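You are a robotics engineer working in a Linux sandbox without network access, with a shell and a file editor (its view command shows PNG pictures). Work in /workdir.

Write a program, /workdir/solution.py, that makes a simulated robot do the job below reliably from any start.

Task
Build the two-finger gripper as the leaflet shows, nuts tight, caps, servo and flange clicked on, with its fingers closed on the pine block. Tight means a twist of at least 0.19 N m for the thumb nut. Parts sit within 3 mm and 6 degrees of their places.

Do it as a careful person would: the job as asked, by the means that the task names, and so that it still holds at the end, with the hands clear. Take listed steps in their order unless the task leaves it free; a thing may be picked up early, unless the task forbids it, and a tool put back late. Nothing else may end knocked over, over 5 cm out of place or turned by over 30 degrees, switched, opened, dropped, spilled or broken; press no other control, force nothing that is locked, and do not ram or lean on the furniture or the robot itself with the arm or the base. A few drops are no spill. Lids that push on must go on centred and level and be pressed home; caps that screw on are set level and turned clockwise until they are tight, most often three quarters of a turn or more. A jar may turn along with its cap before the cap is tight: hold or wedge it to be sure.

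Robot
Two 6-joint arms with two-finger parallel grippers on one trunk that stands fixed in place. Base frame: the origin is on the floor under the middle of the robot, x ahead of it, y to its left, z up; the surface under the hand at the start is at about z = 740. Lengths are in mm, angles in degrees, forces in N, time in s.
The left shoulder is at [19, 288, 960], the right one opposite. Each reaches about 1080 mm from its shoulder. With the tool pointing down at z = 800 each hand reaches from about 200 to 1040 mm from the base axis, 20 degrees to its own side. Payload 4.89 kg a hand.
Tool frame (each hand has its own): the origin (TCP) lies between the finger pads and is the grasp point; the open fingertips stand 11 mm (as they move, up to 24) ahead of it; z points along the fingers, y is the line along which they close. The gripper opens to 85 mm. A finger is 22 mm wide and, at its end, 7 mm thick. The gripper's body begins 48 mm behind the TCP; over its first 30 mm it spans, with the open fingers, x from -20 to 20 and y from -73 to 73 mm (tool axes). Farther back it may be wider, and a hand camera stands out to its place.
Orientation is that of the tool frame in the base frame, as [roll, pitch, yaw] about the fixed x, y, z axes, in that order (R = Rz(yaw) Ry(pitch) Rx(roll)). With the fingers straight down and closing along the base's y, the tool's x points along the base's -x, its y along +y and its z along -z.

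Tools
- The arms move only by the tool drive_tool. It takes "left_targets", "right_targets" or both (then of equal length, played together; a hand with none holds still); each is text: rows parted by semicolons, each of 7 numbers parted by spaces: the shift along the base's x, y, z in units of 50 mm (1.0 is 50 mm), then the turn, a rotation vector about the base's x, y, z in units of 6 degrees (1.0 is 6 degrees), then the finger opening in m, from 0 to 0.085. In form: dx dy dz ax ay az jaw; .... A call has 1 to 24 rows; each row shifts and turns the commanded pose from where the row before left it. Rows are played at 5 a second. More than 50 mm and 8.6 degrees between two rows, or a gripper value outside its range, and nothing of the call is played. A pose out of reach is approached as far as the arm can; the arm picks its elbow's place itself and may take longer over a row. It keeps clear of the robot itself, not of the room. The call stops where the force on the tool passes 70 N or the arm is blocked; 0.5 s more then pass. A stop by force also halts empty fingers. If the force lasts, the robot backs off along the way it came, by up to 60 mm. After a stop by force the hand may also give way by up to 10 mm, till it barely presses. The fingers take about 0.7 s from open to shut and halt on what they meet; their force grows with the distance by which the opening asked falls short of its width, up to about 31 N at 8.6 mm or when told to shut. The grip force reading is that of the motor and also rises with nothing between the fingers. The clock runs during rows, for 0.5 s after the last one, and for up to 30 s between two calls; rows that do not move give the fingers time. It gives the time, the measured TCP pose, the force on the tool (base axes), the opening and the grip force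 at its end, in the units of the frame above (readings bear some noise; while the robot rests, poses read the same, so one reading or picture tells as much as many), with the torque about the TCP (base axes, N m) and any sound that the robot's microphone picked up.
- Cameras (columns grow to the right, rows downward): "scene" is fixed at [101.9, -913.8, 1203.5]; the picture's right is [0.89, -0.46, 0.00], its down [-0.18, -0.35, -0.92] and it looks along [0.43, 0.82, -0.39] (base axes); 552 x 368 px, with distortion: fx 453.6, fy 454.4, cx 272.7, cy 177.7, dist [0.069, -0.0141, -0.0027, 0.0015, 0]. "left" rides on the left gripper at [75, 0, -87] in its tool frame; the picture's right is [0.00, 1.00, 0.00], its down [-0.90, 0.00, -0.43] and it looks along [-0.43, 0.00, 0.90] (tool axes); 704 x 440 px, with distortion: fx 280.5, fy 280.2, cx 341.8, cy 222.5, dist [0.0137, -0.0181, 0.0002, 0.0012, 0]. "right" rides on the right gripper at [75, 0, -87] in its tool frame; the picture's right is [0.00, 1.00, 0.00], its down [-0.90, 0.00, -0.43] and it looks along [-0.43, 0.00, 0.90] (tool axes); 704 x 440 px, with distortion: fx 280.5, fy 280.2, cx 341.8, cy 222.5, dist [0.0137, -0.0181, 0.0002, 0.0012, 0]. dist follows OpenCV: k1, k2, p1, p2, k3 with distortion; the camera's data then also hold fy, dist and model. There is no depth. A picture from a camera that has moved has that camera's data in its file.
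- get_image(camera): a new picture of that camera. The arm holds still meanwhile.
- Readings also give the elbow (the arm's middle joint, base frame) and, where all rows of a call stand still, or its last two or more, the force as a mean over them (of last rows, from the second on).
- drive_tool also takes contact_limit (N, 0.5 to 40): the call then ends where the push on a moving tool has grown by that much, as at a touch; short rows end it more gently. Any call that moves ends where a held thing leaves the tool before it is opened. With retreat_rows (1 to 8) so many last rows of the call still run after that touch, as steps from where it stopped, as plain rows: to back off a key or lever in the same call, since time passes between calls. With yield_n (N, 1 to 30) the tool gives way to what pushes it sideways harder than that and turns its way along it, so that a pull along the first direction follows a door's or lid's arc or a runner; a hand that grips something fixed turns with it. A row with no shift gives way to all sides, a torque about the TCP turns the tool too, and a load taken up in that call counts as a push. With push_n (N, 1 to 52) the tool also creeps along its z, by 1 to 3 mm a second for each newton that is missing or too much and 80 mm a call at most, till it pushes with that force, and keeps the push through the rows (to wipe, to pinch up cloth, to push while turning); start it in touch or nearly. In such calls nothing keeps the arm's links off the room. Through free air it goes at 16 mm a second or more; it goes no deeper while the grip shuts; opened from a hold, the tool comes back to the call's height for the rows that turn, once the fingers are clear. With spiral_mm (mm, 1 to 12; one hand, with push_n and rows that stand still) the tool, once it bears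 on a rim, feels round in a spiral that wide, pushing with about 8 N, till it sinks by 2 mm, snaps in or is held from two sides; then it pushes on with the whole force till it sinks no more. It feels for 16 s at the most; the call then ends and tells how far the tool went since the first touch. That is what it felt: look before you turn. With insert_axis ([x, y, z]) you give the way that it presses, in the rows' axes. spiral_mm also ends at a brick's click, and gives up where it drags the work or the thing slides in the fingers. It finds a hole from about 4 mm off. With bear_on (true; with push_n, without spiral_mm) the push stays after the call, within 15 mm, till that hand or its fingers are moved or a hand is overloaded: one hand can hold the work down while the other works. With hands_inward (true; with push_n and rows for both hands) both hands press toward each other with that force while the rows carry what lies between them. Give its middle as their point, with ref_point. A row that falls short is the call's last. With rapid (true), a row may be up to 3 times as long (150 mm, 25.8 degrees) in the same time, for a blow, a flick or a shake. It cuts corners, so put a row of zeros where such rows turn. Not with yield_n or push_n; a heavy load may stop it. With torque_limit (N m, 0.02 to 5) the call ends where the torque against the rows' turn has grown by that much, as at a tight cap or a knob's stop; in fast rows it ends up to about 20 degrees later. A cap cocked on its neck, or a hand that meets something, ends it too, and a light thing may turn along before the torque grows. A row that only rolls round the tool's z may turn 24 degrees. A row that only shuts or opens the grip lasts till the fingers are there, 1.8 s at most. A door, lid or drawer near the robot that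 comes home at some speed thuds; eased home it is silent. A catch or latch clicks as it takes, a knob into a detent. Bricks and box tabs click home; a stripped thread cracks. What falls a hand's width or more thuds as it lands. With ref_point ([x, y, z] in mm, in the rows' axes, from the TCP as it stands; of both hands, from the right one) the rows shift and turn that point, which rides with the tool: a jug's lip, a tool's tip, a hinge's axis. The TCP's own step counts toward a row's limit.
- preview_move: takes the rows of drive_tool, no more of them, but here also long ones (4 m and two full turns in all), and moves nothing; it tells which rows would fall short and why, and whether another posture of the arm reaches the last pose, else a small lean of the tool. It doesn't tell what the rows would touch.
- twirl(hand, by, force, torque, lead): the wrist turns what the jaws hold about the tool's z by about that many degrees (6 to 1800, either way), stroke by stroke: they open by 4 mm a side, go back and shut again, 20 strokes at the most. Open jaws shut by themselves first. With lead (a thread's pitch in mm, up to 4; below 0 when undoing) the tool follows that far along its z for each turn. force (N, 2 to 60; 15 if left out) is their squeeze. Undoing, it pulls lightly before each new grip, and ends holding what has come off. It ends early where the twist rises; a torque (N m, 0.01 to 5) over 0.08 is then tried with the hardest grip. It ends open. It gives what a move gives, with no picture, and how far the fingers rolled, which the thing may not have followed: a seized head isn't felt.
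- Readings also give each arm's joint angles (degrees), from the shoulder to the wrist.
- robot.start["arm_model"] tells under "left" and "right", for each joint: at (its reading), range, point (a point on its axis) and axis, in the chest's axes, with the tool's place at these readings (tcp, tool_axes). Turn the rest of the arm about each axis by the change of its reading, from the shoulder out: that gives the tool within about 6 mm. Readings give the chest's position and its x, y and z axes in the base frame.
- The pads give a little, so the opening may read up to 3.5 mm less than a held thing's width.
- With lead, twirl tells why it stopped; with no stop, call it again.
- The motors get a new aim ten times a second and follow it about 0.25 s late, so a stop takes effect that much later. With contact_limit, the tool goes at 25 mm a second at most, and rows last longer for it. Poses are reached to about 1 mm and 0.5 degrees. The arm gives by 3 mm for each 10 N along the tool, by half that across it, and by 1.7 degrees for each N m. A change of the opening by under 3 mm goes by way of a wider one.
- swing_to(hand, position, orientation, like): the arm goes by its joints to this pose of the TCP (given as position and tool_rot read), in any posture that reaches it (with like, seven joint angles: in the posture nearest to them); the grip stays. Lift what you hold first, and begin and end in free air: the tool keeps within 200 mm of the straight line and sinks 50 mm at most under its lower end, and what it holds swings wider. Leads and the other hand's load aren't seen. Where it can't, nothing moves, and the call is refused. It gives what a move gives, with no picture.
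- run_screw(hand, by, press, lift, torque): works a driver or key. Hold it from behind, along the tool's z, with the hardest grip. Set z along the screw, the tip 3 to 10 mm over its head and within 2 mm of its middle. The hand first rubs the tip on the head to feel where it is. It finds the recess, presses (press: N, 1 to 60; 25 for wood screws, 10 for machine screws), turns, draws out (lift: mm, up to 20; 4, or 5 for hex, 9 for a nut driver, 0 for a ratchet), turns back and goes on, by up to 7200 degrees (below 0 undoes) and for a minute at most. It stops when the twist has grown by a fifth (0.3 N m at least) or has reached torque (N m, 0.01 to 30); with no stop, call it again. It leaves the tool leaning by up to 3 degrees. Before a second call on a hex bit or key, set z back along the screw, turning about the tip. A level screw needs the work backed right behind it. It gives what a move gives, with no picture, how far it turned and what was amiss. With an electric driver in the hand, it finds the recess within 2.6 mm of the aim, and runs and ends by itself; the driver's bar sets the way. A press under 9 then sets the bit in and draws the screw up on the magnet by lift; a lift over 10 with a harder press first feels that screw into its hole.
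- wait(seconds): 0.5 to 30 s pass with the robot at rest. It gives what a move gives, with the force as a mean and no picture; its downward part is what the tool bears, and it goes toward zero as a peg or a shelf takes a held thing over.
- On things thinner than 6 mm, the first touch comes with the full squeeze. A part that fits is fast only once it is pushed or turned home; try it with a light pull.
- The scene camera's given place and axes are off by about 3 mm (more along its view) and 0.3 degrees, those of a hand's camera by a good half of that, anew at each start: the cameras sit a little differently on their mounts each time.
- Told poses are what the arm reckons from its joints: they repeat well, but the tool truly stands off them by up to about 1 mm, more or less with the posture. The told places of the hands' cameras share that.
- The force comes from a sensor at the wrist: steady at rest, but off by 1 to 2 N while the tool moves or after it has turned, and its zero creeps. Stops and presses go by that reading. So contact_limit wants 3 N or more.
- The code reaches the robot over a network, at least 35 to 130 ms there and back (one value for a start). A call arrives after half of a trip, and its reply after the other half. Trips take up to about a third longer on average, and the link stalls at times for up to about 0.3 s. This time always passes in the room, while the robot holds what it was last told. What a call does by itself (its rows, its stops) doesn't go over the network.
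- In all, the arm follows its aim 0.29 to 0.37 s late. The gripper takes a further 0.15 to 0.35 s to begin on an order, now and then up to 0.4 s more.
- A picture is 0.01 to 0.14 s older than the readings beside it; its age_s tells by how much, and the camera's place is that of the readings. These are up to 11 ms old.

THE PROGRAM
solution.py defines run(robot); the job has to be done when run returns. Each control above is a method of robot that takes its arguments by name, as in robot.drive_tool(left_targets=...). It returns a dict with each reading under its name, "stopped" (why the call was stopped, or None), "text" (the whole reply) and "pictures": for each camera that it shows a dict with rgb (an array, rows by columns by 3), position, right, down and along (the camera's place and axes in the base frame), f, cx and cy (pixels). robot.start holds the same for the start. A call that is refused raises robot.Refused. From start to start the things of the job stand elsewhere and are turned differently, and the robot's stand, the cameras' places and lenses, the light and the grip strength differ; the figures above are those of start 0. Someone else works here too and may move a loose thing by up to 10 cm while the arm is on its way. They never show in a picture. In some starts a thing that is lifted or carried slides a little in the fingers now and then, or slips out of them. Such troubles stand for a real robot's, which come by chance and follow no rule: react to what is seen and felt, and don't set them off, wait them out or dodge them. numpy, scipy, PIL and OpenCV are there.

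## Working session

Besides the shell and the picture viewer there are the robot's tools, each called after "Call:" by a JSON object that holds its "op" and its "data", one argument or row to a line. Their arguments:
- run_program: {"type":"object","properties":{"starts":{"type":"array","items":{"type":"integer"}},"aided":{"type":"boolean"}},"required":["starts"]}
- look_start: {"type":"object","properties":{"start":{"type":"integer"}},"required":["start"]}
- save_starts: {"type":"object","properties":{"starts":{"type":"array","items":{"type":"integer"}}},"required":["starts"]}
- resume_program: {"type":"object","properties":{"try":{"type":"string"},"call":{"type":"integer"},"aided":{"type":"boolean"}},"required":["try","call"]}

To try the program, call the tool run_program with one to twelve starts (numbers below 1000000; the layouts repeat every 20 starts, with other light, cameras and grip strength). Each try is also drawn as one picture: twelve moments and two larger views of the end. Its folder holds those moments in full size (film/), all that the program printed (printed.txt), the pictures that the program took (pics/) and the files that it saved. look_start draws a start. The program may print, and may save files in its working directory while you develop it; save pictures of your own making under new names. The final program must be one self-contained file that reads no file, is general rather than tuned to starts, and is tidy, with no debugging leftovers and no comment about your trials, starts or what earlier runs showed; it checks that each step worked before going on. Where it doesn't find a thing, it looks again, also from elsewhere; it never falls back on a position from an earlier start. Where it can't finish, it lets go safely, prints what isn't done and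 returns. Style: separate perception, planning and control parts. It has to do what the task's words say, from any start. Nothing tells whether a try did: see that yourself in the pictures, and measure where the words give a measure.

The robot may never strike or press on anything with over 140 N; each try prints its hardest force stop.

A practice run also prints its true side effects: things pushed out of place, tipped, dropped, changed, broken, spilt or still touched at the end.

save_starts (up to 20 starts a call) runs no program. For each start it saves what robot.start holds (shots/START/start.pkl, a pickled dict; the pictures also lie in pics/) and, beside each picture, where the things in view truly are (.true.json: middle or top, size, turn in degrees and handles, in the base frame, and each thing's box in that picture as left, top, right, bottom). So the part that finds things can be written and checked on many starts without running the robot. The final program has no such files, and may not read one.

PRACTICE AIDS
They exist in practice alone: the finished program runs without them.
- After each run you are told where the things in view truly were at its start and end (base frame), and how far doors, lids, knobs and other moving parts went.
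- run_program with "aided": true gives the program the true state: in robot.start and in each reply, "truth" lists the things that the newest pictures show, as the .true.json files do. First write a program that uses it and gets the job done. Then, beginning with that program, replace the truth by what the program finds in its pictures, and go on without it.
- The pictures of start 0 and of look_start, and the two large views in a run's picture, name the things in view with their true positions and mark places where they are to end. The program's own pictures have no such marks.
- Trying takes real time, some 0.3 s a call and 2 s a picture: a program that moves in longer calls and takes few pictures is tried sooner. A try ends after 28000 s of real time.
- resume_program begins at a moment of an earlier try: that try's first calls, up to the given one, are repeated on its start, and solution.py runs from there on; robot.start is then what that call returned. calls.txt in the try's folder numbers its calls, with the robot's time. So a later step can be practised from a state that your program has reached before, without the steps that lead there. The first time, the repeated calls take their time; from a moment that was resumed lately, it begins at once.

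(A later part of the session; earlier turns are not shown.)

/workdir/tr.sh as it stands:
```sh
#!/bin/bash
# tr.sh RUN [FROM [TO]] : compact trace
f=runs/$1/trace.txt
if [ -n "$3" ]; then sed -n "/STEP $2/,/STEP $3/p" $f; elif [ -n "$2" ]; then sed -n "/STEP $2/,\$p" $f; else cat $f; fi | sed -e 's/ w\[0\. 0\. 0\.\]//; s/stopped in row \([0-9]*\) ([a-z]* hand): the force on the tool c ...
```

Call:
{"op": "run_program", "data": {
  "starts": [40,41,42,43,44,45,46,47,48,49,50,54]
}}

```text
start 40: the program ran to its end; ended at 1109 s after 404 calls; force stops 0; side effects: fg cap1 is still touched; picture: runs/021_start40/film.png
truly, at the start (base frame, mm): blue gear link middle [634.0, 258.0, 754.0], turned -97.0 degrees; plain link middle [645.0, 94.0, 754.0], turned 78.0 degrees; blue finger middle [379.0, 376.0, 756.0], turned -88.0 degrees; finger pad middle [443.0, 510.0, 752.0], turned -44.0 degrees; red gear link middle [599.0, -393.0, 754.0], turned 5.0 degrees; plain link middle [332.0, -60.0, 754.0], turned -9.0 degrees; red finger middle [505.0, -260.0, 756.0], turned 20.0 degrees; drive pinion middle [352.0, -118.0, 752.0], turned 160.0 degrees; gear cover middle [626.0, 419.0, 747.0], turned -154.0 degrees; pine block middle [453.0, -404.0, 786.0], turned -92.0 degrees; pivot cap middle [360.0, 9.0, 748.0], turned 128.0 degrees; pivot cap middle [361.0, 193.0, 748.0], turned 32.0 degrees; thumb nut middle [392.0, -206.0, 749.0], turned 164.0 degrees; pivot cap middle [369.0, -302.0, 748.0], turned -111.0 degrees; pivot cap middle [601.0, -325.0, 748.0], turned -31.0 degrees; thumb nut middle [304.0, -188.0, 749.0], turned -77.0 degrees
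truly, at the end (base frame, mm): blue gear link middle [531.0, 77.0, 770.0], turned -48.0 degrees; blue finger middle [550.0, -5.0, 782.0], turned -89.0 degrees; finger pad middle [443.0, 510.0, 752.0], turned -44.0 degrees; red gear link middle [459.0, 77.0, 770.0], turned -132.0 degrees; plain link middle [465.0, 33.0, 770.0], turned -132.0 degrees; red finger middle [441.0, -5.0, 782.0], turned -89.0 degrees; finger pad middle [466.0, -497.0, 752.0], turned 132.0 degrees; gear cover middle [495.0, 103.0, 774.0], turned -90.0 degrees; pine block middle [453.0, -404.0, 786.0], turned -92.0 degrees; pivot cap middle [434.0, 49.0, 784.0], turned -171.0 degrees; pivot cap middle [359.0, 31.0, 767.0], turned 78.0 degrees; thumb nut middle [495.0, 172.0, 783.0], turned 149.0 degrees; pivot cap middle [369.0, -302.0, 748.0], turned -111.0 degrees; pivot cap middle [601.0, -325.0, 748.0], turned -31.0 degrees; thumb nut middle [495.0, 32.0, 783.0], turned -78.0 degrees; servo motor middle [507.0, 118.0, 796.0], turned -90.0 degrees
Stopped: the left hand didn't get where it was sent. Not done: mounting the front red cap, mounting the rear blue cap, mounting the front blue cap, mounting the red pad, mounting the blue pad, mounting the pine block, closing the fingers.
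The hands aren't clear: the left hand didn't get where it was sent.
calls 404 step front red cap real 1443

start 41: the program ran to its end; ended at 1311 s after 537 calls; force stops 0; side effects: none; picture: runs/021_start41/film.png
truly, at the start (base frame, mm): blue gear link middle [573.0, 322.0, 754.0], turned 66.0 degrees; plain link middle [736.0, 205.0, 754.0], turned 49.0 degrees; blue finger middle [426.0, 165.0, 756.0], turned -52.0 degrees; finger pad middle [639.0, 157.0, 752.0], turned 169.0 degrees; red gear link middle [426.0, -309.0, 754.0], turned 66.0 degrees; plain link middle [489.0, -498.0, 754.0], turned 19.0 degrees; red finger middle [437.0, -415.0, 756.0], turned -14.0 degrees; finger pad middle [510.0, -571.0, 752.0], turned -170.0 degrees; drive pinion middle [446.0, 309.0, 752.0], turned -40.0 degrees; gear cover middle [642.0, 482.0, 747.0], turned -172.0 degrees; pine block middle [683.0, -336.0, 786.0], turned 115.0 degrees; pivot cap middle [739.0, 139.0, 748.0], turned -163.0 degrees; pivot cap middle [593.0, 208.0, 748.0], turned 4.0 degrees; thumb nut middle [417.0, 255.0, 749.0], turned -7.0 degrees; pivot cap middle [384.0, -34.0, 748.0], turned 179.0 degrees; pivot cap middle [471.0, -17.0, 748.0], turned 3.0 degrees
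truly, at the end (base frame, mm): blue gear link middle [628.0, -26.0, 770.0], turned -60.0 degrees; plain link middle [621.0, -71.0, 770.0], turned -60.0 degrees; blue finger middle [640.0, -111.0, 782.0], turned -91.0 degrees; finger pad middle [632.0, -156.0, 788.0], turned -90.0 degrees; red gear link middle [562.0, -26.0, 770.0], turned -121.0 degrees; plain link middle [569.0, -71.0, 770.0], turned -120.0 degrees; red finger middle [550.0, -111.0, 782.0], turned -89.0 degrees; finger pad middle [557.0, -156.0, 788.0], turned -90.0 degrees; gear cover middle [595.0, 2.0, 774.0], turned -90.0 degrees; pine block middle [595.0, -175.0, 796.0], turned 90.0 degrees; pivot cap middle [635.0, -95.0, 784.0], turned 82.0 degrees; pivot cap middle [555.0, -94.0, 784.0], turned -118.0 degrees; thumb nut middle [595.0, 72.0, 783.0], turned -106.0 degrees; pivot cap middle [543.0, -57.0, 784.0], turned -79.0 degrees; pivot cap middle [647.0, -58.0, 784.0], turned 68.0 degrees; thumb nut middle [595.0, -68.0, 783.0], turned 50.0 degrees
calls 537 step end real 1684

start 42: the program ran to its end; ended at 1226 s after 481 calls; force stops 0; side effects: none; picture: runs/021_start42/film.png
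truly, at the start (base frame, mm): blue gear link middle [836.0, 249.0, 754.0], turned -19.0 degrees; plain link middle [414.0, 3.0, 754.0], turned 24.0 degrees; blue finger middle [588.0, 257.0, 756.0], turned -67.0 degrees; finger pad middle [395.0, -95.0, 752.0], turned -25.0 degrees; red gear link middle [459.0, -535.0, 754.0], turned 65.0 degrees; plain link middle [733.0, -352.0, 754.0], turned 71.0 degrees; red finger middle [467.0, -375.0, 756.0], turned 69.0 degrees; finger pad middle [589.0, -393.0, 752.0], turned 104.0 degrees; drive pinion middle [535.0, -275.0, 752.0], turned -98.0 degrees; gear cover middle [648.0, 447.0, 747.0], turned -83.0 degrees; pine block middle [613.0, -481.0, 786.0], turned -170.0 degrees; pivot cap middle [412.0, 215.0, 748.0], turned 119.0 degrees; pivot cap middle [694.0, 238.0, 748.0], turned 35.0 degrees; thumb nut middle [493.0, 309.0, 749.0], turned -70.0 degrees; pivot cap middle [586.0, -276.0, 748.0], turned -18.0 degrees; pivot cap middle [401.0, -345.0, 748.0], turned 176.0 degrees
truly, at the end (base frame, mm): blue gear link middle [628.0, -26.0, 770.0], turned -59.0 degrees; plain link middle [569.0, -70.0, 770.0], turned -121.0 degrees; blue finger middle [641.0, -111.0, 782.0], turned -91.0 degrees; finger pad middle [633.0, -155.0, 788.0], turned -90.0 degrees; red gear link middle [562.0, -25.0, 770.0], turned -121.0 degrees; plain link middle [621.0, -71.0, 770.0], turned -59.0 degrees; red finger middle [550.0, -111.0, 782.0], turned -89.0 degrees; finger pad middle [558.0, -155.0, 788.0], turned 90.0 degrees; gear cover middle [595.0, 2.0, 774.0], turned -90.0 degrees; pine block middle [595.0, -175.0, 796.0], turned -90.0 degrees; pivot cap middle [647.0, -57.0, 784.0], turned 18.0 degrees; pivot cap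 middle [635.0, -94.0, 784.0], turned 39.0 degrees; thumb nut middle [595.0, 72.0, 783.0], turned -47.0 degrees; pivot cap middle [555.0, -94.0, 784.0], turned 82.0 degrees; pivot cap middle [543.0, -57.0, 784.0], turned -158.0 degrees; thumb nut middle [595.0, -68.0, 783.0], turned 145.0 degrees
calls 481 step end real 1578

start 43: the program ran to its end; ended at 1391 s after 472 calls; force stops 0; side effects: none; picture: runs/021_start43/film.png
truly, at the start (base frame, mm): blue gear link middle [619.0, 290.0, 754.0], turned -122.0 degrees; plain link middle [277.0, 235.0, 754.0], turned -96.0 degrees; blue finger middle [385.0, 208.0, 756.0], turned 179.0 degrees; finger pad middle [523.0, 271.0, 752.0], turned 28.0 degrees; red gear link middle [633.0, -310.0, 754.0], turned 46.0 degrees; plain link middle [376.0, -200.0, 754.0], turned -56.0 degrees; red finger middle [416.0, -402.0, 756.0], turned -106.0 degrees; finger pad middle [310.0, -325.0, 752.0], turned 118.0 degrees; drive pinion middle [349.0, 86.0, 752.0], turned -88.0 degrees; gear cover middle [401.0, 355.0, 747.0], turned -144.0 degrees; pine block middle [653.0, -507.0, 786.0], turned 2.0 degrees; pivot cap middle [638.0, 16.0, 748.0], turned -140.0 degrees; pivot cap middle [497.0, 169.0, 748.0], turned -98.0 degrees; thumb nut middle [616.0, 128.0, 749.0], turned 143.0 degrees; pivot cap middle [385.0, -33.0, 748.0], turned -130.0 degrees; pivot cap middle [366.0, -139.0, 748.0], turned 51.0 degrees
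truly, at the end (base frame, mm): blue gear link middle [531.0, -24.0, 770.0], turned -48.0 degrees; plain link middle [465.0, -67.0, 770.0], turned -132.0 degrees; blue finger middle [385.0, 208.0, 756.0], turned 179.0 degrees; finger pad middle [523.0, 271.0, 752.0], turned 28.0 degrees; red gear link middle [459.0, -23.0, 770.0], turned -132.0 degrees; plain link middle [526.0, -67.0, 770.0], turned -48.0 degrees; red finger middle [416.0, -402.0, 756.0], turned -106.0 degrees; finger pad middle [310.0, -325.0, 752.0], turned 118.0 degrees; gear cover middle [494.0, 2.0, 774.0], turned -90.0 degrees; pine block middle [653.0, -507.0, 786.0], turned 2.0 degrees; pivot cap middle [638.0, 16.0, 748.0], turned -140.0 degrees; pivot cap middle [497.0, 169.0, 748.0], turned -98.0 degrees; thumb nut middle [616.0, 128.0, 749.0], turned 143.0 degrees; pivot cap middle [385.0, -33.0, 748.0], turned -130.0 degrees; pivot cap middle [366.0, -139.0, 748.0], turned 51.0 degrees; thumb nut middle [495.0, 72.0, 783.0], turned -144.0 degrees
Stopped: the thumb nut couldn't be taken. Not done: mounting the rear thumb nut, mounting the front thumb nut, mounting the flange, mounting the servo, mounting the red finger, mounting the blue finger, mounting the rear red cap, mounting the front red cap, mounting the rear blue cap, mounting the front blue cap, mounting the red pad, mounting the blue pad, mounting the pine block, closing the fingers.
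calls 472 step rear thumb nut real 1842

start 44: the program ran to its end; ended at 1152 s after 467 calls; force stops 0; side effects: none; picture: runs/021_start44/film.png
truly, at the start (base frame, mm): blue gear link middle [666.0, 301.0, 754.0], turned 8.0 degrees; plain link middle [580.0, 242.0, 754.0], turned 92.0 degrees; blue finger middle [494.0, 173.0, 756.0], turned -102.0 degrees; finger pad middle [413.0, 395.0, 752.0], turned -30.0 degrees; red gear link middle [661.0, -362.0, 754.0], turned -167.0 degrees; plain link middle [457.0, -537.0, 754.0], turned -161.0 degrees; red finger middle [527.0, -455.0, 756.0], turned -87.0 degrees; finger pad middle [474.0, -343.0, 752.0], turned -13.0 degrees; drive pinion middle [415.0, -105.0, 752.0], turned 158.0 degrees; gear cover middle [420.0, 193.0, 747.0], turned -89.0 degrees; pine block middle [729.0, -537.0, 786.0], turned 39.0 degrees; pivot cap middle [451.0, 47.0, 748.0], turned 22.0 degrees; pivot cap middle [598.0, 375.0, 748.0], turned 71.0 degrees; thumb nut middle [502.0, 296.0, 749.0], turned -5.0 degrees; pivot cap middle [479.0, -11.0, 748.0], turned 174.0 degrees; pivot cap middle [475.0, -432.0, 748.0], turned -18.0 degrees
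truly, at the end (base frame, mm): blue gear link middle [628.0, -76.0, 770.0], turned -59.0 degrees; plain link middle [621.0, -121.0, 770.0], turned -60.0 degrees; blue finger middle [640.0, -161.0, 782.0], turned -91.0 degrees; finger pad middle [632.0, -206.0, 788.0], turned 90.0 degrees; red gear link middle [562.0, -75.0, 770.0], turned -121.0 degrees; plain link middle [569.0, -120.0, 770.0], turned -121.0 degrees; red finger middle [549.0, -161.0, 782.0], turned -90.0 degrees; finger pad middle [557.0, -205.0, 788.0], turned 90.0 degrees; gear cover middle [595.0, -48.0, 774.0], turned -90.0 degrees; pine block middle [594.0, -225.0, 796.0], turned 90.0 degrees; pivot cap middle [635.0, -144.0, 784.0], turned -48.0 degrees; pivot cap middle [647.0, -107.0, 784.0], turned 16.0 degrees; thumb nut middle [595.0, 22.0, 783.0], turned 3.0 degrees; pivot cap middle [555.0, -144.0, 784.0], turned -130.0 degrees; pivot cap middle [543.0, -107.0, 784.0], turned 7.0 degrees; thumb nut middle [595.0, -118.0, 783.0], turned 149.0 degrees
calls 467 step end real 1477

start 45: the program ran to its end; ended at 1137 s after 449 calls; force stops 0; side effects: none; picture: runs/021_start45/film.png
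truly, at the start (base frame, mm): blue gear link middle [602.0, 268.0, 754.0], turned 118.0 degrees; plain link middle [662.0, -93.0, 754.0], turned -68.0 degrees; blue finger middle [433.0, 262.0, 756.0], turned -75.0 degrees; finger pad middle [394.0, 136.0, 752.0], turned 0.0 degrees; red gear link middle [619.0, -269.0, 754.0], turned -131.0 degrees; plain link middle [351.0, -253.0, 754.0], turned -90.0 degrees; red finger middle [577.0, -485.0, 756.0], turned 55.0 degrees; finger pad middle [392.0, -539.0, 752.0], turned 37.0 degrees; drive pinion middle [514.0, 277.0, 752.0], turned -75.0 degrees; gear cover middle [429.0, 433.0, 747.0], turned -20.0 degrees; pine block middle [436.0, -402.0, 786.0], turned 85.0 degrees; pivot cap middle [366.0, 298.0, 748.0], turned 41.0 degrees; pivot cap middle [353.0, 259.0, 748.0], turned -175.0 degrees; thumb nut middle [377.0, -56.0, 749.0], turned -78.0 degrees; pivot cap middle [407.0, -120.0, 748.0], turned 53.0 degrees; pivot cap middle [451.0, -282.0, 748.0], turned -66.0 degrees
truly, at the end (base frame, mm): blue gear link middle [578.0, 24.0, 770.0], turned -59.0 degrees; plain link middle [571.0, -21.0, 770.0], turned -59.0 degrees; blue finger middle [591.0, -61.0, 782.0], turned -91.0 degrees; finger pad middle [582.0, -105.0, 788.0], turned 90.0 degrees; red gear link middle [512.0, 24.0, 770.0], turned -121.0 degrees; plain link middle [519.0, -21.0, 770.0], turned -121.0 degrees; red finger middle [499.0, -61.0, 782.0], turned -89.0 degrees; finger pad middle [507.0, -106.0, 788.0], turned 90.0 degrees; gear cover middle [545.0, 52.0, 774.0], turned -90.0 degrees; pine block middle [545.0, -125.0, 796.0], turned 90.0 degrees; pivot cap middle [505.0, -44.0, 784.0], turned 21.0 degrees; pivot cap middle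 [493.0, -7.0, 784.0], turned -136.0 degrees; thumb nut middle [545.0, -18.0, 783.0], turned -89.0 degrees; pivot cap middle [585.0, -44.0, 784.0], turned 42.0 degrees; pivot cap middle [597.0, -7.0, 784.0], turned -106.0 degrees; thumb nut middle [545.0, 122.0, 783.0], turned -119.0 degrees
calls 449 step end real 1455

start 46: the program ran to its end; ended at 1137 s after 456 calls; force stops 0; side effects: none; picture: runs/021_start46/film.png
truly, at the start (base frame, mm): blue gear link middle [738.0, 333.0, 754.0], turned 31.0 degrees; plain link middle [727.0, 26.0, 754.0], turned 117.0 degrees; blue finger middle [537.0, 233.0, 756.0], turned -120.0 degrees; finger pad middle [400.0, -81.0, 752.0], turned 27.0 degrees; red gear link middle [699.0, -302.0, 754.0], turned -87.0 degrees; plain link middle [409.0, -183.0, 754.0], turned 90.0 degrees; red finger middle [692.0, -494.0, 756.0], turned -119.0 degrees; finger pad middle [452.0, 53.0, 752.0], turned 105.0 degrees; drive pinion middle [384.0, -277.0, 752.0], turned -137.0 degrees; gear cover middle [534.0, 418.0, 747.0], turned 142.0 degrees; pine block middle [516.0, -504.0, 786.0], turned -19.0 degrees; pivot cap middle [646.0, 182.0, 748.0], turned -54.0 degrees; pivot cap middle [390.0, 125.0, 748.0], turned 157.0 degrees; thumb nut middle [486.0, -141.0, 749.0], turned 162.0 degrees; pivot cap middle [368.0, -167.0, 748.0], turned -118.0 degrees; pivot cap middle [462.0, -378.0, 748.0], turned -33.0 degrees
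truly, at the end (base frame, mm): blue gear link middle [628.0, -26.0, 770.0], turned -60.0 degrees; plain link middle [621.0, -71.0, 770.0], turned -60.0 degrees; blue finger middle [640.0, -111.0, 782.0], turned -91.0 degrees; finger pad middle [632.0, -156.0, 788.0], turned 90.0 degrees; red gear link middle [561.0, -25.0, 770.0], turned -121.0 degrees; plain link middle [569.0, -70.0, 770.0], turned -121.0 degrees; red finger middle [549.0, -110.0, 782.0], turned -89.0 degrees; finger pad middle [557.0, -155.0, 788.0], turned -90.0 degrees; gear cover middle [595.0, 2.0, 774.0], turned -90.0 degrees; pine block middle [594.0, -175.0, 796.0], turned 90.0 degrees; pivot cap middle [635.0, -94.0, 784.0], turned -49.0 degrees; pivot cap middle [647.0, -57.0, 784.0], turned 163.0 degrees; thumb nut middle [595.0, -68.0, 783.0], turned 149.0 degrees; pivot cap middle [555.0, -94.0, 784.0], turned -107.0 degrees; pivot cap middle [542.0, -57.0, 784.0], turned -22.0 degrees; thumb nut middle [595.0, 72.0, 783.0], turned 11.0 degrees
calls 456 step end real 1467

start 47: the program ran to its end; ended at 1197 s after 491 calls; force stops 0; side effects: none; picture: runs/021_start47/film.png
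truly, at the start (base frame, mm): blue gear link middle [514.0, 304.0, 754.0], turned -6.0 degrees; plain link middle [639.0, 130.0, 754.0], turned -63.0 degrees; blue finger middle [354.0, 383.0, 756.0], turned 103.0 degrees; finger pad middle [345.0, 252.0, 752.0], turned -75.0 degrees; red gear link middle [602.0, -346.0, 754.0], turned -80.0 degrees; plain link middle [407.0, -335.0, 754.0], turned 126.0 degrees; red finger middle [411.0, -248.0, 756.0], turned 178.0 degrees; finger pad middle [289.0, -231.0, 752.0], turned 132.0 degrees; drive pinion middle [298.0, 122.0, 752.0], turned 108.0 degrees; gear cover middle [553.0, 427.0, 747.0], turned 166.0 degrees; pine block middle [451.0, -498.0, 786.0], turned -17.0 degrees; pivot cap middle [407.0, 360.0, 748.0], turned -92.0 degrees; pivot cap middle [564.0, 223.0, 748.0], turned 145.0 degrees; thumb nut middle [369.0, 32.0, 749.0], turned 81.0 degrees; pivot cap middle [393.0, 201.0, 748.0], turned 39.0 degrees; pivot cap middle [650.0, -210.0, 748.0], turned 43.0 degrees
truly, at the end (base frame, mm): blue gear link middle [528.0, 24.0, 770.0], turned -60.0 degrees; plain link middle [521.0, -21.0, 770.0], turned -60.0 degrees; blue finger middle [540.0, -62.0, 782.0], turned -91.0 degrees; finger pad middle [457.0, -105.0, 788.0], turned 90.0 degrees; red gear link middle [462.0, 25.0, 770.0], turned -121.0 degrees; plain link middle [469.0, -20.0, 770.0], turned -121.0 degrees; red finger middle [449.0, -61.0, 782.0], turned -90.0 degrees; finger pad middle [532.0, -106.0, 788.0], turned 90.0 degrees; gear cover middle [496.0, 52.0, 774.0], turned -90.0 degrees; pine block middle [494.0, -125.0, 796.0], turned 90.0 degrees; pivot cap middle [534.0, -45.0, 784.0], turned -125.0 degrees; pivot cap middle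 [443.0, -7.0, 784.0], turned -144.0 degrees; thumb nut middle [495.0, 122.0, 783.0], turned 163.0 degrees; pivot cap middle [455.0, -44.0, 784.0], turned 34.0 degrees; pivot cap middle [546.0, -8.0, 784.0], turned -74.0 degrees; thumb nut middle [495.0, -18.0, 783.0], turned -116.0 degrees
calls 491 step end real 1559

start 48: the program ran to its end; ended at 1088 s after 442 calls; force stops 0; side effects: none; picture: runs/021_start48/film.png
truly, at the start (base frame, mm): blue gear link middle [699.0, 241.0, 754.0], turned -142.0 degrees; plain link middle [440.0, 11.0, 754.0], turned -167.0 degrees; blue finger middle [407.0, 324.0, 756.0], turned -61.0 degrees; finger pad middle [494.0, 438.0, 752.0], turned 122.0 degrees; red gear link middle [420.0, -273.0, 754.0], turned -98.0 degrees; plain link middle [568.0, -381.0, 754.0], turned -82.0 degrees; red finger middle [446.0, -426.0, 756.0], turned -76.0 degrees; finger pad middle [513.0, -325.0, 752.0], turned 160.0 degrees; drive pinion middle [728.0, -111.0, 752.0], turned -110.0 degrees; gear cover middle [667.0, 387.0, 747.0], turned 134.0 degrees; pine block middle [620.0, -567.0, 786.0], turned 8.0 degrees; pivot cap middle [421.0, 146.0, 748.0], turned -74.0 degrees; pivot cap middle [530.0, 177.0, 748.0], turned 126.0 degrees; thumb nut middle [493.0, 294.0, 749.0], turned -44.0 degrees; pivot cap middle [647.0, -337.0, 748.0], turned -62.0 degrees; pivot cap middle [600.0, -300.0, 748.0], turned -73.0 degrees
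truly, at the end (base frame, mm): blue gear link middle [628.0, -26.0, 770.0], turned -59.0 degrees; plain link middle [569.0, -71.0, 770.0], turned -120.0 degrees; blue finger middle [641.0, -111.0, 782.0], turned -91.0 degrees; finger pad middle [558.0, -155.0, 788.0], turned -90.0 degrees; red gear link middle [562.0, -26.0, 770.0], turned -121.0 degrees; plain link middle [621.0, -71.0, 770.0], turned -59.0 degrees; red finger middle [550.0, -111.0, 782.0], turned -89.0 degrees; finger pad middle [633.0, -155.0, 788.0], turned 90.0 degrees; gear cover middle [595.0, 2.0, 774.0], turned -90.0 degrees; pine block middle [595.0, -175.0, 796.0], turned 90.0 degrees; pivot cap middle [555.0, -94.0, 784.0], turned -63.0 degrees; pivot cap middle [543.0, -57.0, 784.0], turned 166.0 degrees; thumb nut middle [595.0, 72.0, 783.0], turned -17.0 degrees; pivot cap middle [636.0, -94.0, 784.0], turned 4.0 degrees; pivot cap middle [648.0, -57.0, 784.0], turned -66.0 degrees; thumb nut middle [595.0, -68.0, 783.0], turned 169.0 degrees
calls 442 step end real 1390

start 49: the program ran to its end; ended at 1133 s after 453 calls; force stops 0; side effects: none; picture: runs/021_start49/film.png
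truly, at the start (base frame, mm): blue gear link middle [707.0, 402.0, 754.0], turned -104.0 degrees; plain link middle [535.0, 273.0, 754.0], turned -88.0 degrees; blue finger middle [673.0, 216.0, 756.0], turned -60.0 degrees; finger pad middle [530.0, 361.0, 752.0], turned -176.0 degrees; red gear link middle [678.0, -467.0, 754.0], turned -166.0 degrees; plain link middle [393.0, -538.0, 754.0], turned 37.0 degrees; red finger middle [483.0, -341.0, 756.0], turned -100.0 degrees; finger pad middle [614.0, -240.0, 752.0], turned -167.0 degrees; drive pinion middle [684.0, 78.0, 752.0], turned 42.0 degrees; gear cover middle [461.0, 486.0, 747.0], turned -21.0 degrees; pine block middle [367.0, -259.0, 786.0], turned -101.0 degrees; pivot cap middle [333.0, -91.0, 748.0], turned 139.0 degrees; pivot cap middle [435.0, -34.0, 748.0], turned -139.0 degrees; thumb nut middle [409.0, 89.0, 749.0], turned -56.0 degrees; pivot cap middle [388.0, -11.0, 748.0], turned -78.0 degrees; pivot cap middle [388.0, -61.0, 748.0], turned 59.0 degrees
truly, at the end (base frame, mm): blue gear link middle [578.0, 24.0, 770.0], turned -59.0 degrees; plain link middle [519.0, -20.0, 770.0], turned -120.0 degrees; blue finger middle [590.0, -61.0, 782.0], turned -91.0 degrees; finger pad middle [582.0, -106.0, 788.0], turned 90.0 degrees; red gear link middle [512.0, 25.0, 770.0], turned -121.0 degrees; plain link middle [571.0, -21.0, 770.0], turned -59.0 degrees; red finger middle [500.0, -61.0, 782.0], turned -89.0 degrees; finger pad middle [507.0, -105.0, 788.0], turned -90.0 degrees; gear cover middle [545.0, 52.0, 774.0], turned -90.0 degrees; pine block middle [545.0, -125.0, 796.0], turned -90.0 degrees; pivot cap middle [597.0, -7.0, 784.0], turned -81.0 degrees; pivot cap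 middle [585.0, -44.0, 784.0], turned -151.0 degrees; thumb nut middle [545.0, 122.0, 783.0], turned -6.0 degrees; pivot cap middle [493.0, -7.0, 784.0], turned -7.0 degrees; pivot cap middle [505.0, -44.0, 784.0], turned 10.0 degrees; thumb nut middle [545.0, -18.0, 783.0], turned -61.0 degrees
calls 453 step end real 1459

start 50: the program ran to its end; ended at 1188 s after 432 calls; force stops 0; side effects: none; picture: runs/021_start50/film.png
truly, at the start (base frame, mm): blue gear link middle [615.0, 294.0, 754.0], turned -102.0 degrees; plain link middle [328.0, 253.0, 754.0], turned 8.0 degrees; blue finger middle [314.0, 72.0, 756.0], turned 93.0 degrees; finger pad middle [640.0, 384.0, 752.0], turned -135.0 degrees; red gear link middle [533.0, -284.0, 754.0], turned 161.0 degrees; plain link middle [349.0, -372.0, 754.0], turned -36.0 degrees; red finger middle [427.0, -293.0, 756.0], turned 87.0 degrees; finger pad middle [323.0, -231.0, 752.0], turned 102.0 degrees; drive pinion middle [369.0, 80.0, 752.0], turned -18.0 degrees; gear cover middle [492.0, 589.0, 747.0], turned -23.0 degrees; pine block middle [591.0, -452.0, 786.0], turned -104.0 degrees; pivot cap middle [576.0, 388.0, 748.0], turned -67.0 degrees; pivot cap middle [631.0, 54.0, 748.0], turned 34.0 degrees; thumb nut middle [347.0, -82.0, 749.0], turned -66.0 degrees; pivot cap middle [274.0, -48.0, 748.0], turned -80.0 degrees; pivot cap middle [632.0, -96.0, 748.0], turned -86.0 degrees
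truly, at the end (base frame, mm): blue gear link middle [531.0, 76.0, 770.0], turned -48.0 degrees; plain link middle [465.0, 33.0, 770.0], turned -132.0 degrees; blue finger middle [557.0, -261.0, 747.0], turned -72.0 degrees; finger pad middle [640.0, 384.0, 752.0], turned -135.0 degrees; red gear link middle [459.0, 76.0, 770.0], turned -132.0 degrees; plain link middle [526.0, 34.0, 770.0], turned -46.0 degrees; red finger middle [441.0, -5.0, 782.0], turned -89.0 degrees; finger pad middle [323.0, -231.0, 752.0], turned 102.0 degrees; gear cover middle [495.0, 102.0, 774.0], turned -90.0 degrees; pine block middle [591.0, -452.0, 786.0], turned -104.0 degrees; pivot cap middle [576.0, 388.0, 748.0], turned -67.0 degrees; pivot cap middle [631.0, 54.0, 748.0], turned 34.0 degrees; thumb nut middle [495.0, 32.0, 783.0], turned -78.0 degrees; pivot cap middle [277.0, -61.0, 748.0], turned -76.0 degrees; pivot cap middle [632.0, -96.0, 748.0], turned -86.0 degrees; servo motor middle [507.0, 117.0, 796.0], turned -90.0 degrees
Stopped: the left hand didn't get where it was sent. Not done: mounting the blue finger, mounting the rear red cap, mounting the front red cap, mounting the rear blue cap, mounting the front blue cap, mounting the red pad, mounting the blue pad, mounting the pine block, closing the fingers.
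The hands aren't clear: the left hand didn't get where it was sent.
calls 432 step blue finger real 1532

start 54: the program ran to its end; ended at 1536 s after 604 calls; force stops 0; side effects: none; picture: runs/021_start54/film.png
truly, at the start (base frame, mm): blue gear link middle [629.0, 376.0, 754.0], turned -133.0 degrees; plain link middle [334.0, 11.0, 754.0], turned -16.0 degrees; blue finger middle [478.0, 328.0, 756.0], turned -97.0 degrees; finger pad middle [285.0, 391.0, 752.0], turned -2.0 degrees; red gear link middle [609.0, -45.0, 754.0], turned 94.0 degrees; plain link middle [583.0, -168.0, 754.0], turned -5.0 degrees; red finger middle [567.0, -338.0, 756.0], turned -71.0 degrees; finger pad middle [356.0, -315.0, 752.0], turned -109.0 degrees; drive pinion middle [354.0, 157.0, 752.0], turned -94.0 degrees; gear cover middle [416.0, 519.0, 747.0], turned -166.0 degrees; pine block middle [496.0, -484.0, 786.0], turned 119.0 degrees; pivot cap middle [333.0, 431.0, 748.0], turned 169.0 degrees; pivot cap middle [387.0, -68.0, 748.0], turned -38.0 degrees; thumb nut middle [349.0, 297.0, 749.0], turned 162.0 degrees; pivot cap middle [333.0, -49.0, 748.0], turned -135.0 degrees; pivot cap middle [401.0, -200.0, 748.0], turned -102.0 degrees
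truly, at the end (base frame, mm): blue gear link middle [529.0, 74.0, 770.0], turned -58.0 degrees; plain link middle [469.0, 29.0, 770.0], turned -120.0 degrees; blue finger middle [541.0, -11.0, 782.0], turned -91.0 degrees; finger pad middle [533.0, -55.0, 788.0], turned 90.0 degrees; red gear link middle [462.0, 74.0, 770.0], turned -121.0 degrees; plain link middle [521.0, 29.0, 770.0], turned -59.0 degrees; red finger middle [450.0, -11.0, 782.0], turned -89.0 degrees; finger pad middle [458.0, -56.0, 788.0], turned -90.0 degrees; gear cover middle [495.0, 102.0, 774.0], turned -90.0 degrees; pine block middle [495.0, -75.0, 796.0], turned 90.0 degrees; pivot cap middle [535.0, 6.0, 784.0], turned -114.0 degrees; pivot cap middle [455.0, 6.0, 784.0], turned -41.0 degrees; thumb nut middle [495.0, 32.0, 783.0], turned 102.0 degrees; pivot cap middle [443.0, 43.0, 784.0], turned -34.0 degrees; pivot cap middle [548.0, 43.0, 784.0], turned -95.0 degrees; thumb nut middle [495.0, 172.0, 783.0], turned 41.0 degrees
calls 604 step end real 1977
```

```bash
cd /workdir && n=$(grep -n "didn't get where" runs/021_start40/trace.txt | head -1 | cut -d: -f1); sed -n "$((n-16)),$((n+8))p" runs/021_start40/trace.txt | sed -e 's/ M \[[^]]*\]//; s/  */ /g' | cut -c1-400
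```

```text
 swing blue gear link 3 42.4 -> 42.3
 pick left [377.04 32.93 747.57] yaw 179 tilt 22 cost 85.6 gap 6 pinch [0. 0. 7.5] 179 RELAY
 373 t1045.3 l n12 d[-139.26 6.3 -27.49] w[ -7.96 19.89 -46.3 ] j85.0 -> [408.2 30.9 821.2] y178.6 F [-0.1, 0.0, 0.3] o 85.2 0.1 
 374 LOOK 91 ['look_from', 'approach', 'do', 'build']
 pick left [376.21 32.92 747.57] yaw -180 tilt 22 cost 84.1 gap 6 pinch [0. 0. 7.5] 179 RELAY
 375 t1048.3 l n5 d[-10.18 0.71 -23.18] w[0. 0. 1.39] j28.0 -> [397.9 31.1 798.9] y-179.7 F [-1.2, 0.0, 0.5] o 27.6 0.0 
 376 t1049.3 l n1 d[-1.06 1.94 0.43] w[ 0.07 -0.08 -0.23] j28.0 -> [397. 33.4 798.6] y-179.7 F [-0.6, -0.5, -0.2] o 27.6 0.0 
 settled [-0.95 0.13 -0.45] [ 0.09 0. -0.29]
 377 t1051.4 l n7 d[-11.53 -0.01 -28.54] w[0. 0. 0.] j28.0 {'contact_limit': 5.0} -> [385.5 33.3 770. ] y-179.7 F [0.1, 1.0, 1.1] o 27.6 0.1 
 378 t1053.3 l n3 d[0. 0. 0.] w[0. 0. 0.] j4.0 -> [385.6 33.3 770. ] y179.8 F [-0.1, -0.1, 0.8] o 16.0 40.8 
 379 LOOK 92 ['take', 'do', 'build', 'stepwise']
 held [-0.79 0.05 -0.06 0. -0.03 0. ] 0.55
 380 t1055.4 l n5 d[ 0. 0. 30.] w[0. 0. 0.] j4.0 {'contact_limit': 14} -> [385.7 33.3 800. ] y179.8 F [0.2, 0.7, -1.0] o 16.0 41.1 
 rest (array([352.29, 30.19, 750.1 ]), 96)
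 381 t1060.2 l n14 d[-47.01 -2.23 -23.48] w[ -0.68 -78.68 -1.72] j4.0 -> [339.3 31.8 781.6] y178.6 F [-0.5, -3.6, -2.0] o 16.0 40.2 left hand out of reach, approached as far as the arm can: row 14 (row 14: the arm would meet the robot's body; short by 4.0 mm and 0.0 degrees)
 382 t1061.7 l n4 d[-0.84 -0.64 -5.02] w[-0.16 -1.78 -0.11] j4.0 -> [339.3 31.8 781.6] y178.6 F [-0.7, -3.5, -2.0] o 16.0 40.9 left hand out of reach, approached as far as the arm can: row 4 (row 4: the arm would meet the robot's body; short by 3.0 mm and 0.0 degrees)
TROUBLE 382 the left hand didn't get where it was sent
 rest (array([352.29, 30.19, 750.1 ]), 96)
 383 t1064.5 l n4 d[-0.84 -0.64 -5.02] w[-0.16 -1.78 -0.11] j4.0 -> [339.3 31.8 781.6] y178.6 F [-0.6, -3.9, -2.1] o 16.0 40.7 left hand out of reach, approached as far as the arm can: row 4 (row 4: the arm would meet the robot's body; short by 3.0 mm and 0.0 degrees)
 384 t1066.0 l n4 d[-0.84 -0.64 -5.02] w[-0.16 -1.78 -0.11] j4.0 -> [339.3 31.8 781.6] y178.6 F [-0.5, -3.8, -2.4] o 16.0 41.0 left hand out of reach, approached as far as the arm can: row 4 (row 4: the arm would meet the robot's body; short by 3.0 mm and 0.0 degrees)
TROUBLE 384 the left hand didn't get where it was sent
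 rest (array([352.29, 30.19, 750.1 ]), 96)
 385 t1068.7 l n4 d[-0.84 -0.64 -5.02] w[-0.16 -1.78 -0.11] j4.0 -> [339.3 31.8 781.6] y178.6 F [0.1, -3.4, -2.3] o 16.0 40.6 left hand out of reach, approached as far as the arm can: row 4 (row 4: the arm would meet the robot's body; short by 3.0 mm and 0.0 degrees)
 386 t1070.3 l n4 d[-0.84 -0.64 -5.02] w[-0.16 -1.78 -0.11] j4.0 -> [339.3 31.8 781.6] y178.6 F [-0.1, -3.5, -2.4] o 16.0 40.9 left hand out of reach, approached as far as the arm can: row 4 (row 4: the arm would meet the robot's body; short by 3.0 mm and 0.0 degrees)
TROUBLE 386 the left hand didn't get where it was sent
```

```bash
cd /workdir && grep -n "TROUBLE\|STEP" runs/021_start50/trace.txt | tail -22 | cut -c1-120; n=$(grep -n "didn't get where" runs/021_start50/trace.txt | head -1 | cut -d: -f1); sed -n "$((n-14)),$((n+5))p" runs/021_start50/trace.txt | sed -e 's/ M \[[^]]*\]//; s/  */ /g' | cut -c1-400
```

```text
377:STEP front thumb nut call 253 real 921 cpu 80
413:STEP flange call 277 real 1144 cpu 82
445:STEP servo call 297 real 1196 cpu 84
479:STEP red finger call 319 real 1249 cpu 86
514:STEP blue finger call 340 real 1303 cpu 87
529:TROUBLE 350 the blue finger has slipped
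576:TROUBLE 381 the blue finger was put down
580:TROUBLE 384 the left hand didn't get where it was sent
585:TROUBLE 388 the left hand didn't get where it was sent
590:TROUBLE 392 the left hand didn't get where it was sent
595:TROUBLE 396 the left hand didn't get where it was sent
600:TROUBLE 400 the left hand didn't get where it was sent
605:TROUBLE 404 the left hand didn't get where it was sent
610:TROUBLE 408 the left hand didn't get where it was sent
615:TROUBLE 412 the left hand didn't get where it was sent
620:TROUBLE 416 the left hand didn't get where it was sent
625:TROUBLE 420 the left hand didn't get where it was sent
630:TROUBLE 424 the left hand didn't get where it was sent
635:TROUBLE 428 the left hand didn't get where it was sent
636:TROUBLE 428 the left hand didn't get where it was sent
639:TROUBLE 430 the left hand didn't get where it was sent
642:TROUBLE 432 the left hand didn't get where it was sent
 374 t1122.6 l n3 d[0. 0. 0.] w[0. 0. 0.] j0.0 -> [530.3 -11.8 793.7] y-96.9 F [0.4, -0.5, -0.4] o 10.1 36.4 
 375 LOOK 94 ['take', 'do', 'build', 'stepwise']
 held [ 0.63 0.03 -0.08 0. -0.5 0.05] 0.80
 376 t1124.7 l n5 d[ 0. 0. 30.] w[0. 0. 0.] j0.0 {'contact_limit': 14} -> [530.6 -11.8 823.1] y-96.9 F [0.2, 0.6, -1.7] o 10.1 35.3 
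 rest (array([ 513.14, -220.11, 770.73]), 36)
 377 t1130.0 l n18 d[ -13.21 -266.49 -36.48] w[ 16.8 -54.55 15.9 ] j0.0 -> [ 518. -277.9 786.7] y-90.9 F [1.5, 1.1, 1.9] o 10.1 36.0 
 378 t1131.7 l n5 d[ 0. 0. -14.] w[0. 0. 0.] j0.0 {'contact_limit': 4} -> [ 518.3 -278.3 772.9] y-90.9 F [-0.1, 0.2, -0.2] o 10.1 36.1 
 379 t1133.3 l n1 d[0. 0. 0.] w[0. 0. 0.] j16.1 -> [ 518.3 -278.3 772.9] y-90.9 F [0.0, 0.4, 0.6] o 16.3 0.0 
 380 t1134.6 l n3 d[-11.32 0.21 0. ] w[0. 0. 0.] j16.1 {'contact_limit': 5.0} -> [ 506.6 -278.1 772.8] y-90.9 F [0.0, -0.6, -0.4] o 16.3 0.0 
 381 t1135.8 l n2 d[-24.27 0.44 17.64] w[0. 0. 0.] j16.1 -> [ 492.8 -278. 782.6] y-90.9 F [0.7, 0.4, -1.1] o 16.3 0.1 left hand out of reach, approached as far as the arm can: row 2 (row 2: the arm would meet the other arm; short by 13.0 mm and 0.0 degrees)
TROUBLE 381 the blue finger was put down
 382 t1136.8 l n3 d[ 0. 0. 86.41] w[0. 0. 0.] j16.1 -> [ 492.7 -278. 784.4] y-90.9 F [0.0, 0.1, -1.4] o 16.3 0.0 left hand out of reach, approached as far as the arm can: row 1 (row 1: the arm would meet the other arm; short by 26.0 mm and 0.0 degrees)
 383 t1137.8 l n24 d[-79.68 932.08 200.61] w[-37.45 13.84 140.73] j16.1 -> [ 492.7 -278.1 784.4] y-90.9 F [-0.2, 0.3, -1.7] o 16.3 0.0 left hand out of reach, approached as far as the arm can: row 1 (row 1: the arm would meet the other arm; short by 4.0 mm and 0.0 degrees)
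 384 t1138.9 l n24 d[-79.68 932.18 200.61] w[-37.45 13.84 140.73] j16.1 -> [ 492.7 -278. 784.4] y-90.9 F [0.3, 0.0, -1.1] o 16.3 0.0 left hand out of reach, approached as far as the arm can: row 1 (row 1: the arm would meet the other arm; short by 4.0 mm and 0.0 degrees)
TROUBLE 384 the left hand didn't get where it was sent
 385 t1139.9 l n1 d[-16.18 0.18 11.76] w[0. 0. 0.] j16.1 -> [ 492.7 -278. 784.4] y-90.9 F [0.2, -0.2, -1.3] o 16.3 0.0 left hand out of reach, approached as far as the arm can: row 1 (row 1: the arm would meet the other arm; short by 20.0 mm and 0.0 degrees)
 386 t1140.8 l n3 d[ 0. 0. 84.62] w[0. 0. 0.] j16.1 -> [ 492.7 -278. 784.4] y-90.9 F [0.1, -0.3, -1.3] o 16.3 0.1 left hand out of reach, approached as far as the arm can: row 1 (row 1: the arm would meet the other arm; short by 28.0 mm and 0.0 degrees)
 387 t1141.9 l n24 d[-79.68 932.08 200.61] w[-37.45 13.84 140.73] j16.1 -> [ 492.7 -278.1 784.4] y-90.9 F [0.1, -0.2, -0.7] o 16.3 0.0 left hand out of reach, approached as far as the arm can: row 1 (row 1: the arm would meet the other arm; short by 4.0 mm and 0.0 degrees)
 388 t1143.0 l n24 d[-79.68 932.18 200.61] w[-37.45 13.84 140.73] j16.1 -> [ 492.7 -278.1 784.4] y-90.9 F [0.0, 0.1, -0.7] o 16.3 0.1 left hand out of reach, approached as far as the arm can: row 1 (row 1: the arm would meet the other arm; short by 4.0 mm and 0.0 degrees)
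TROUBLE 388 the left hand didn't get where it was sent
```

```bash
cd /workdir && W=300 ./tr.sh 021_start43 "rear thumb nut" | sed -n '14,44p'
```

```text
TROUBLE 188 the thumb nut has slipped
 189 t366.2 l n2 d[-0.07 -0.08 20. ] j13.7 -> [398.1 47.8 817.2] y-58.6 F [-1.5, -3.1, 1.1] o 13.3 0.1 
 190 t367.4 l n2 d[ 0. 0. 50.42] j13.7 -> [398.3 47.6 866.9] y-58.6 F [-1.8, -2.7, 1.0] o 13.3 0.1 
 191 t371.1 l n11 d[-20.43 -10.66 70. ] w[-0.3 0.06 58.3 ] j85.0 -> [377.8 37.7 937.1] y-0.3 F [-2.7, -7.6, 4.1] o 84.7 0.1 
 192 LOOK 48 ['look_from', 'look_down', 'look_round', 'hunt']
 193 t374.7 l n14 d[-23.65 -14.92 -80. ] w[ 0. 0. 83.93] j85.0 -> [354. 23.1 857.3] y83.8 F [-4.7, -15.1, 7.5] o 84.7 0.0 
 194 LOOK 49 ['look_from', 'look_round', 'hunt', 'find']
 195 t379.4 l n19 d[-10.54 23.75 0. ] w[ 0. 0. -120.] j85.0 -> [343. 46.2 857.2] y-36.4 F [-1.2, -4.9, 2.1] o 84.7 0.1 
 196 LOOK 50 ['look_from', 'look_round', 'hunt', 'find']
 197 t384.0 l n19 d[25.84 -2.75 0. ] w[ 0. 0. -120.] j85.0 -> [369.8 43.2 857.4] y-156.3 F [0.3, 2.4, -1.7] o 84.7 0.0 
 198 LOOK 51 ['look_from', 'look_round', 'hunt', 'find']
 bed [-0.36 -0.18 -0.18 0.01 -0.04 -0.02] 0.82
 bed [-0.03 0.17 0.24 0. -0.05 -0.07] 0.85
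 bed [-0.45 0.22 -0.23 0.01 -0.04 -0.11] 0.85
 bed [ 0.07 -0.08 0.01 0.04 -0.02 0.01] 0.90
 hunt thumb nut site [357.93 37.49] -> [333.65 23.31 748.66] bed [ -32.62 -161.37 8.85] tilt 2 low -0.4 grade 0.91
 199 t402.6 l n24 d[ 32.76 550.67 36. ] w[ 0. 0. 180.03] j85.0 -> [401.3 593.1 893.2] y23.8 F [-2.9, -10.4, 5.3] o 84.7 0.0 
 200 t404.5 l n6 d[ 5.7 95.77 144. ] w[ 0. 0. 31.31] j85.0 -> [ 407.2 687.8 1037.3] y55.0 F [-4.0, -13.1, 6.4] o 84.7 0.1 
 201 t409.3 r n20 d[ 34.1 644.88 -190. ] w[ 0. 0. 100.29] j85.0 -> [443.4 -43.7 849.6] y45.1 F [-0.3, -0.6, -0.7] o 85.1 0.1 
 202 LOOK 52 ['look_from', 'look_at_links', 'straighten_links', 'do']
 bed [-0.51 -0.08 -0.24 0.05 -0.08 -0.02] 0.80
 swing red gear link 1 -42.1 -> -41.6
 swing red plain link 1 -42.1 -> -41.8
 203 t413.7 r n15 d[101.72 0.05 0. ] w[ 0. 0. 90.] j85.0 -> [545. -44.4 850.3] y134.9 F [-1.6, -1.7, -1.0] o 85.1 0.1 
 204 LOOK 53 ['look_from', 'look_at_links', 'straighten_links', 'do']
 bed [-0.08 -0.08 -0.09 0.11 -0.06 -0.03] 0.83
 swing blue gear link 1 42.3 -> 42.1
 swing blue plain link 1 42.2 -> 41.8
 pick right [333.65 23.31 748.82] yaw 146 tilt 0 cost 1.9 gap 6 pinch [0. 0. 4.] -90 
 205 t417.7 r n9 d[-212.26 68.38 -26.66] w[ 0. 0. 11.16] j85.0 -> [332.8 23.7 823.3] y146.4 F [-1.6, -1.7, -1.3] o 85.1 0.0 
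 206 LOOK 54 ['look_from', 'approach', 'do', 'build']
```

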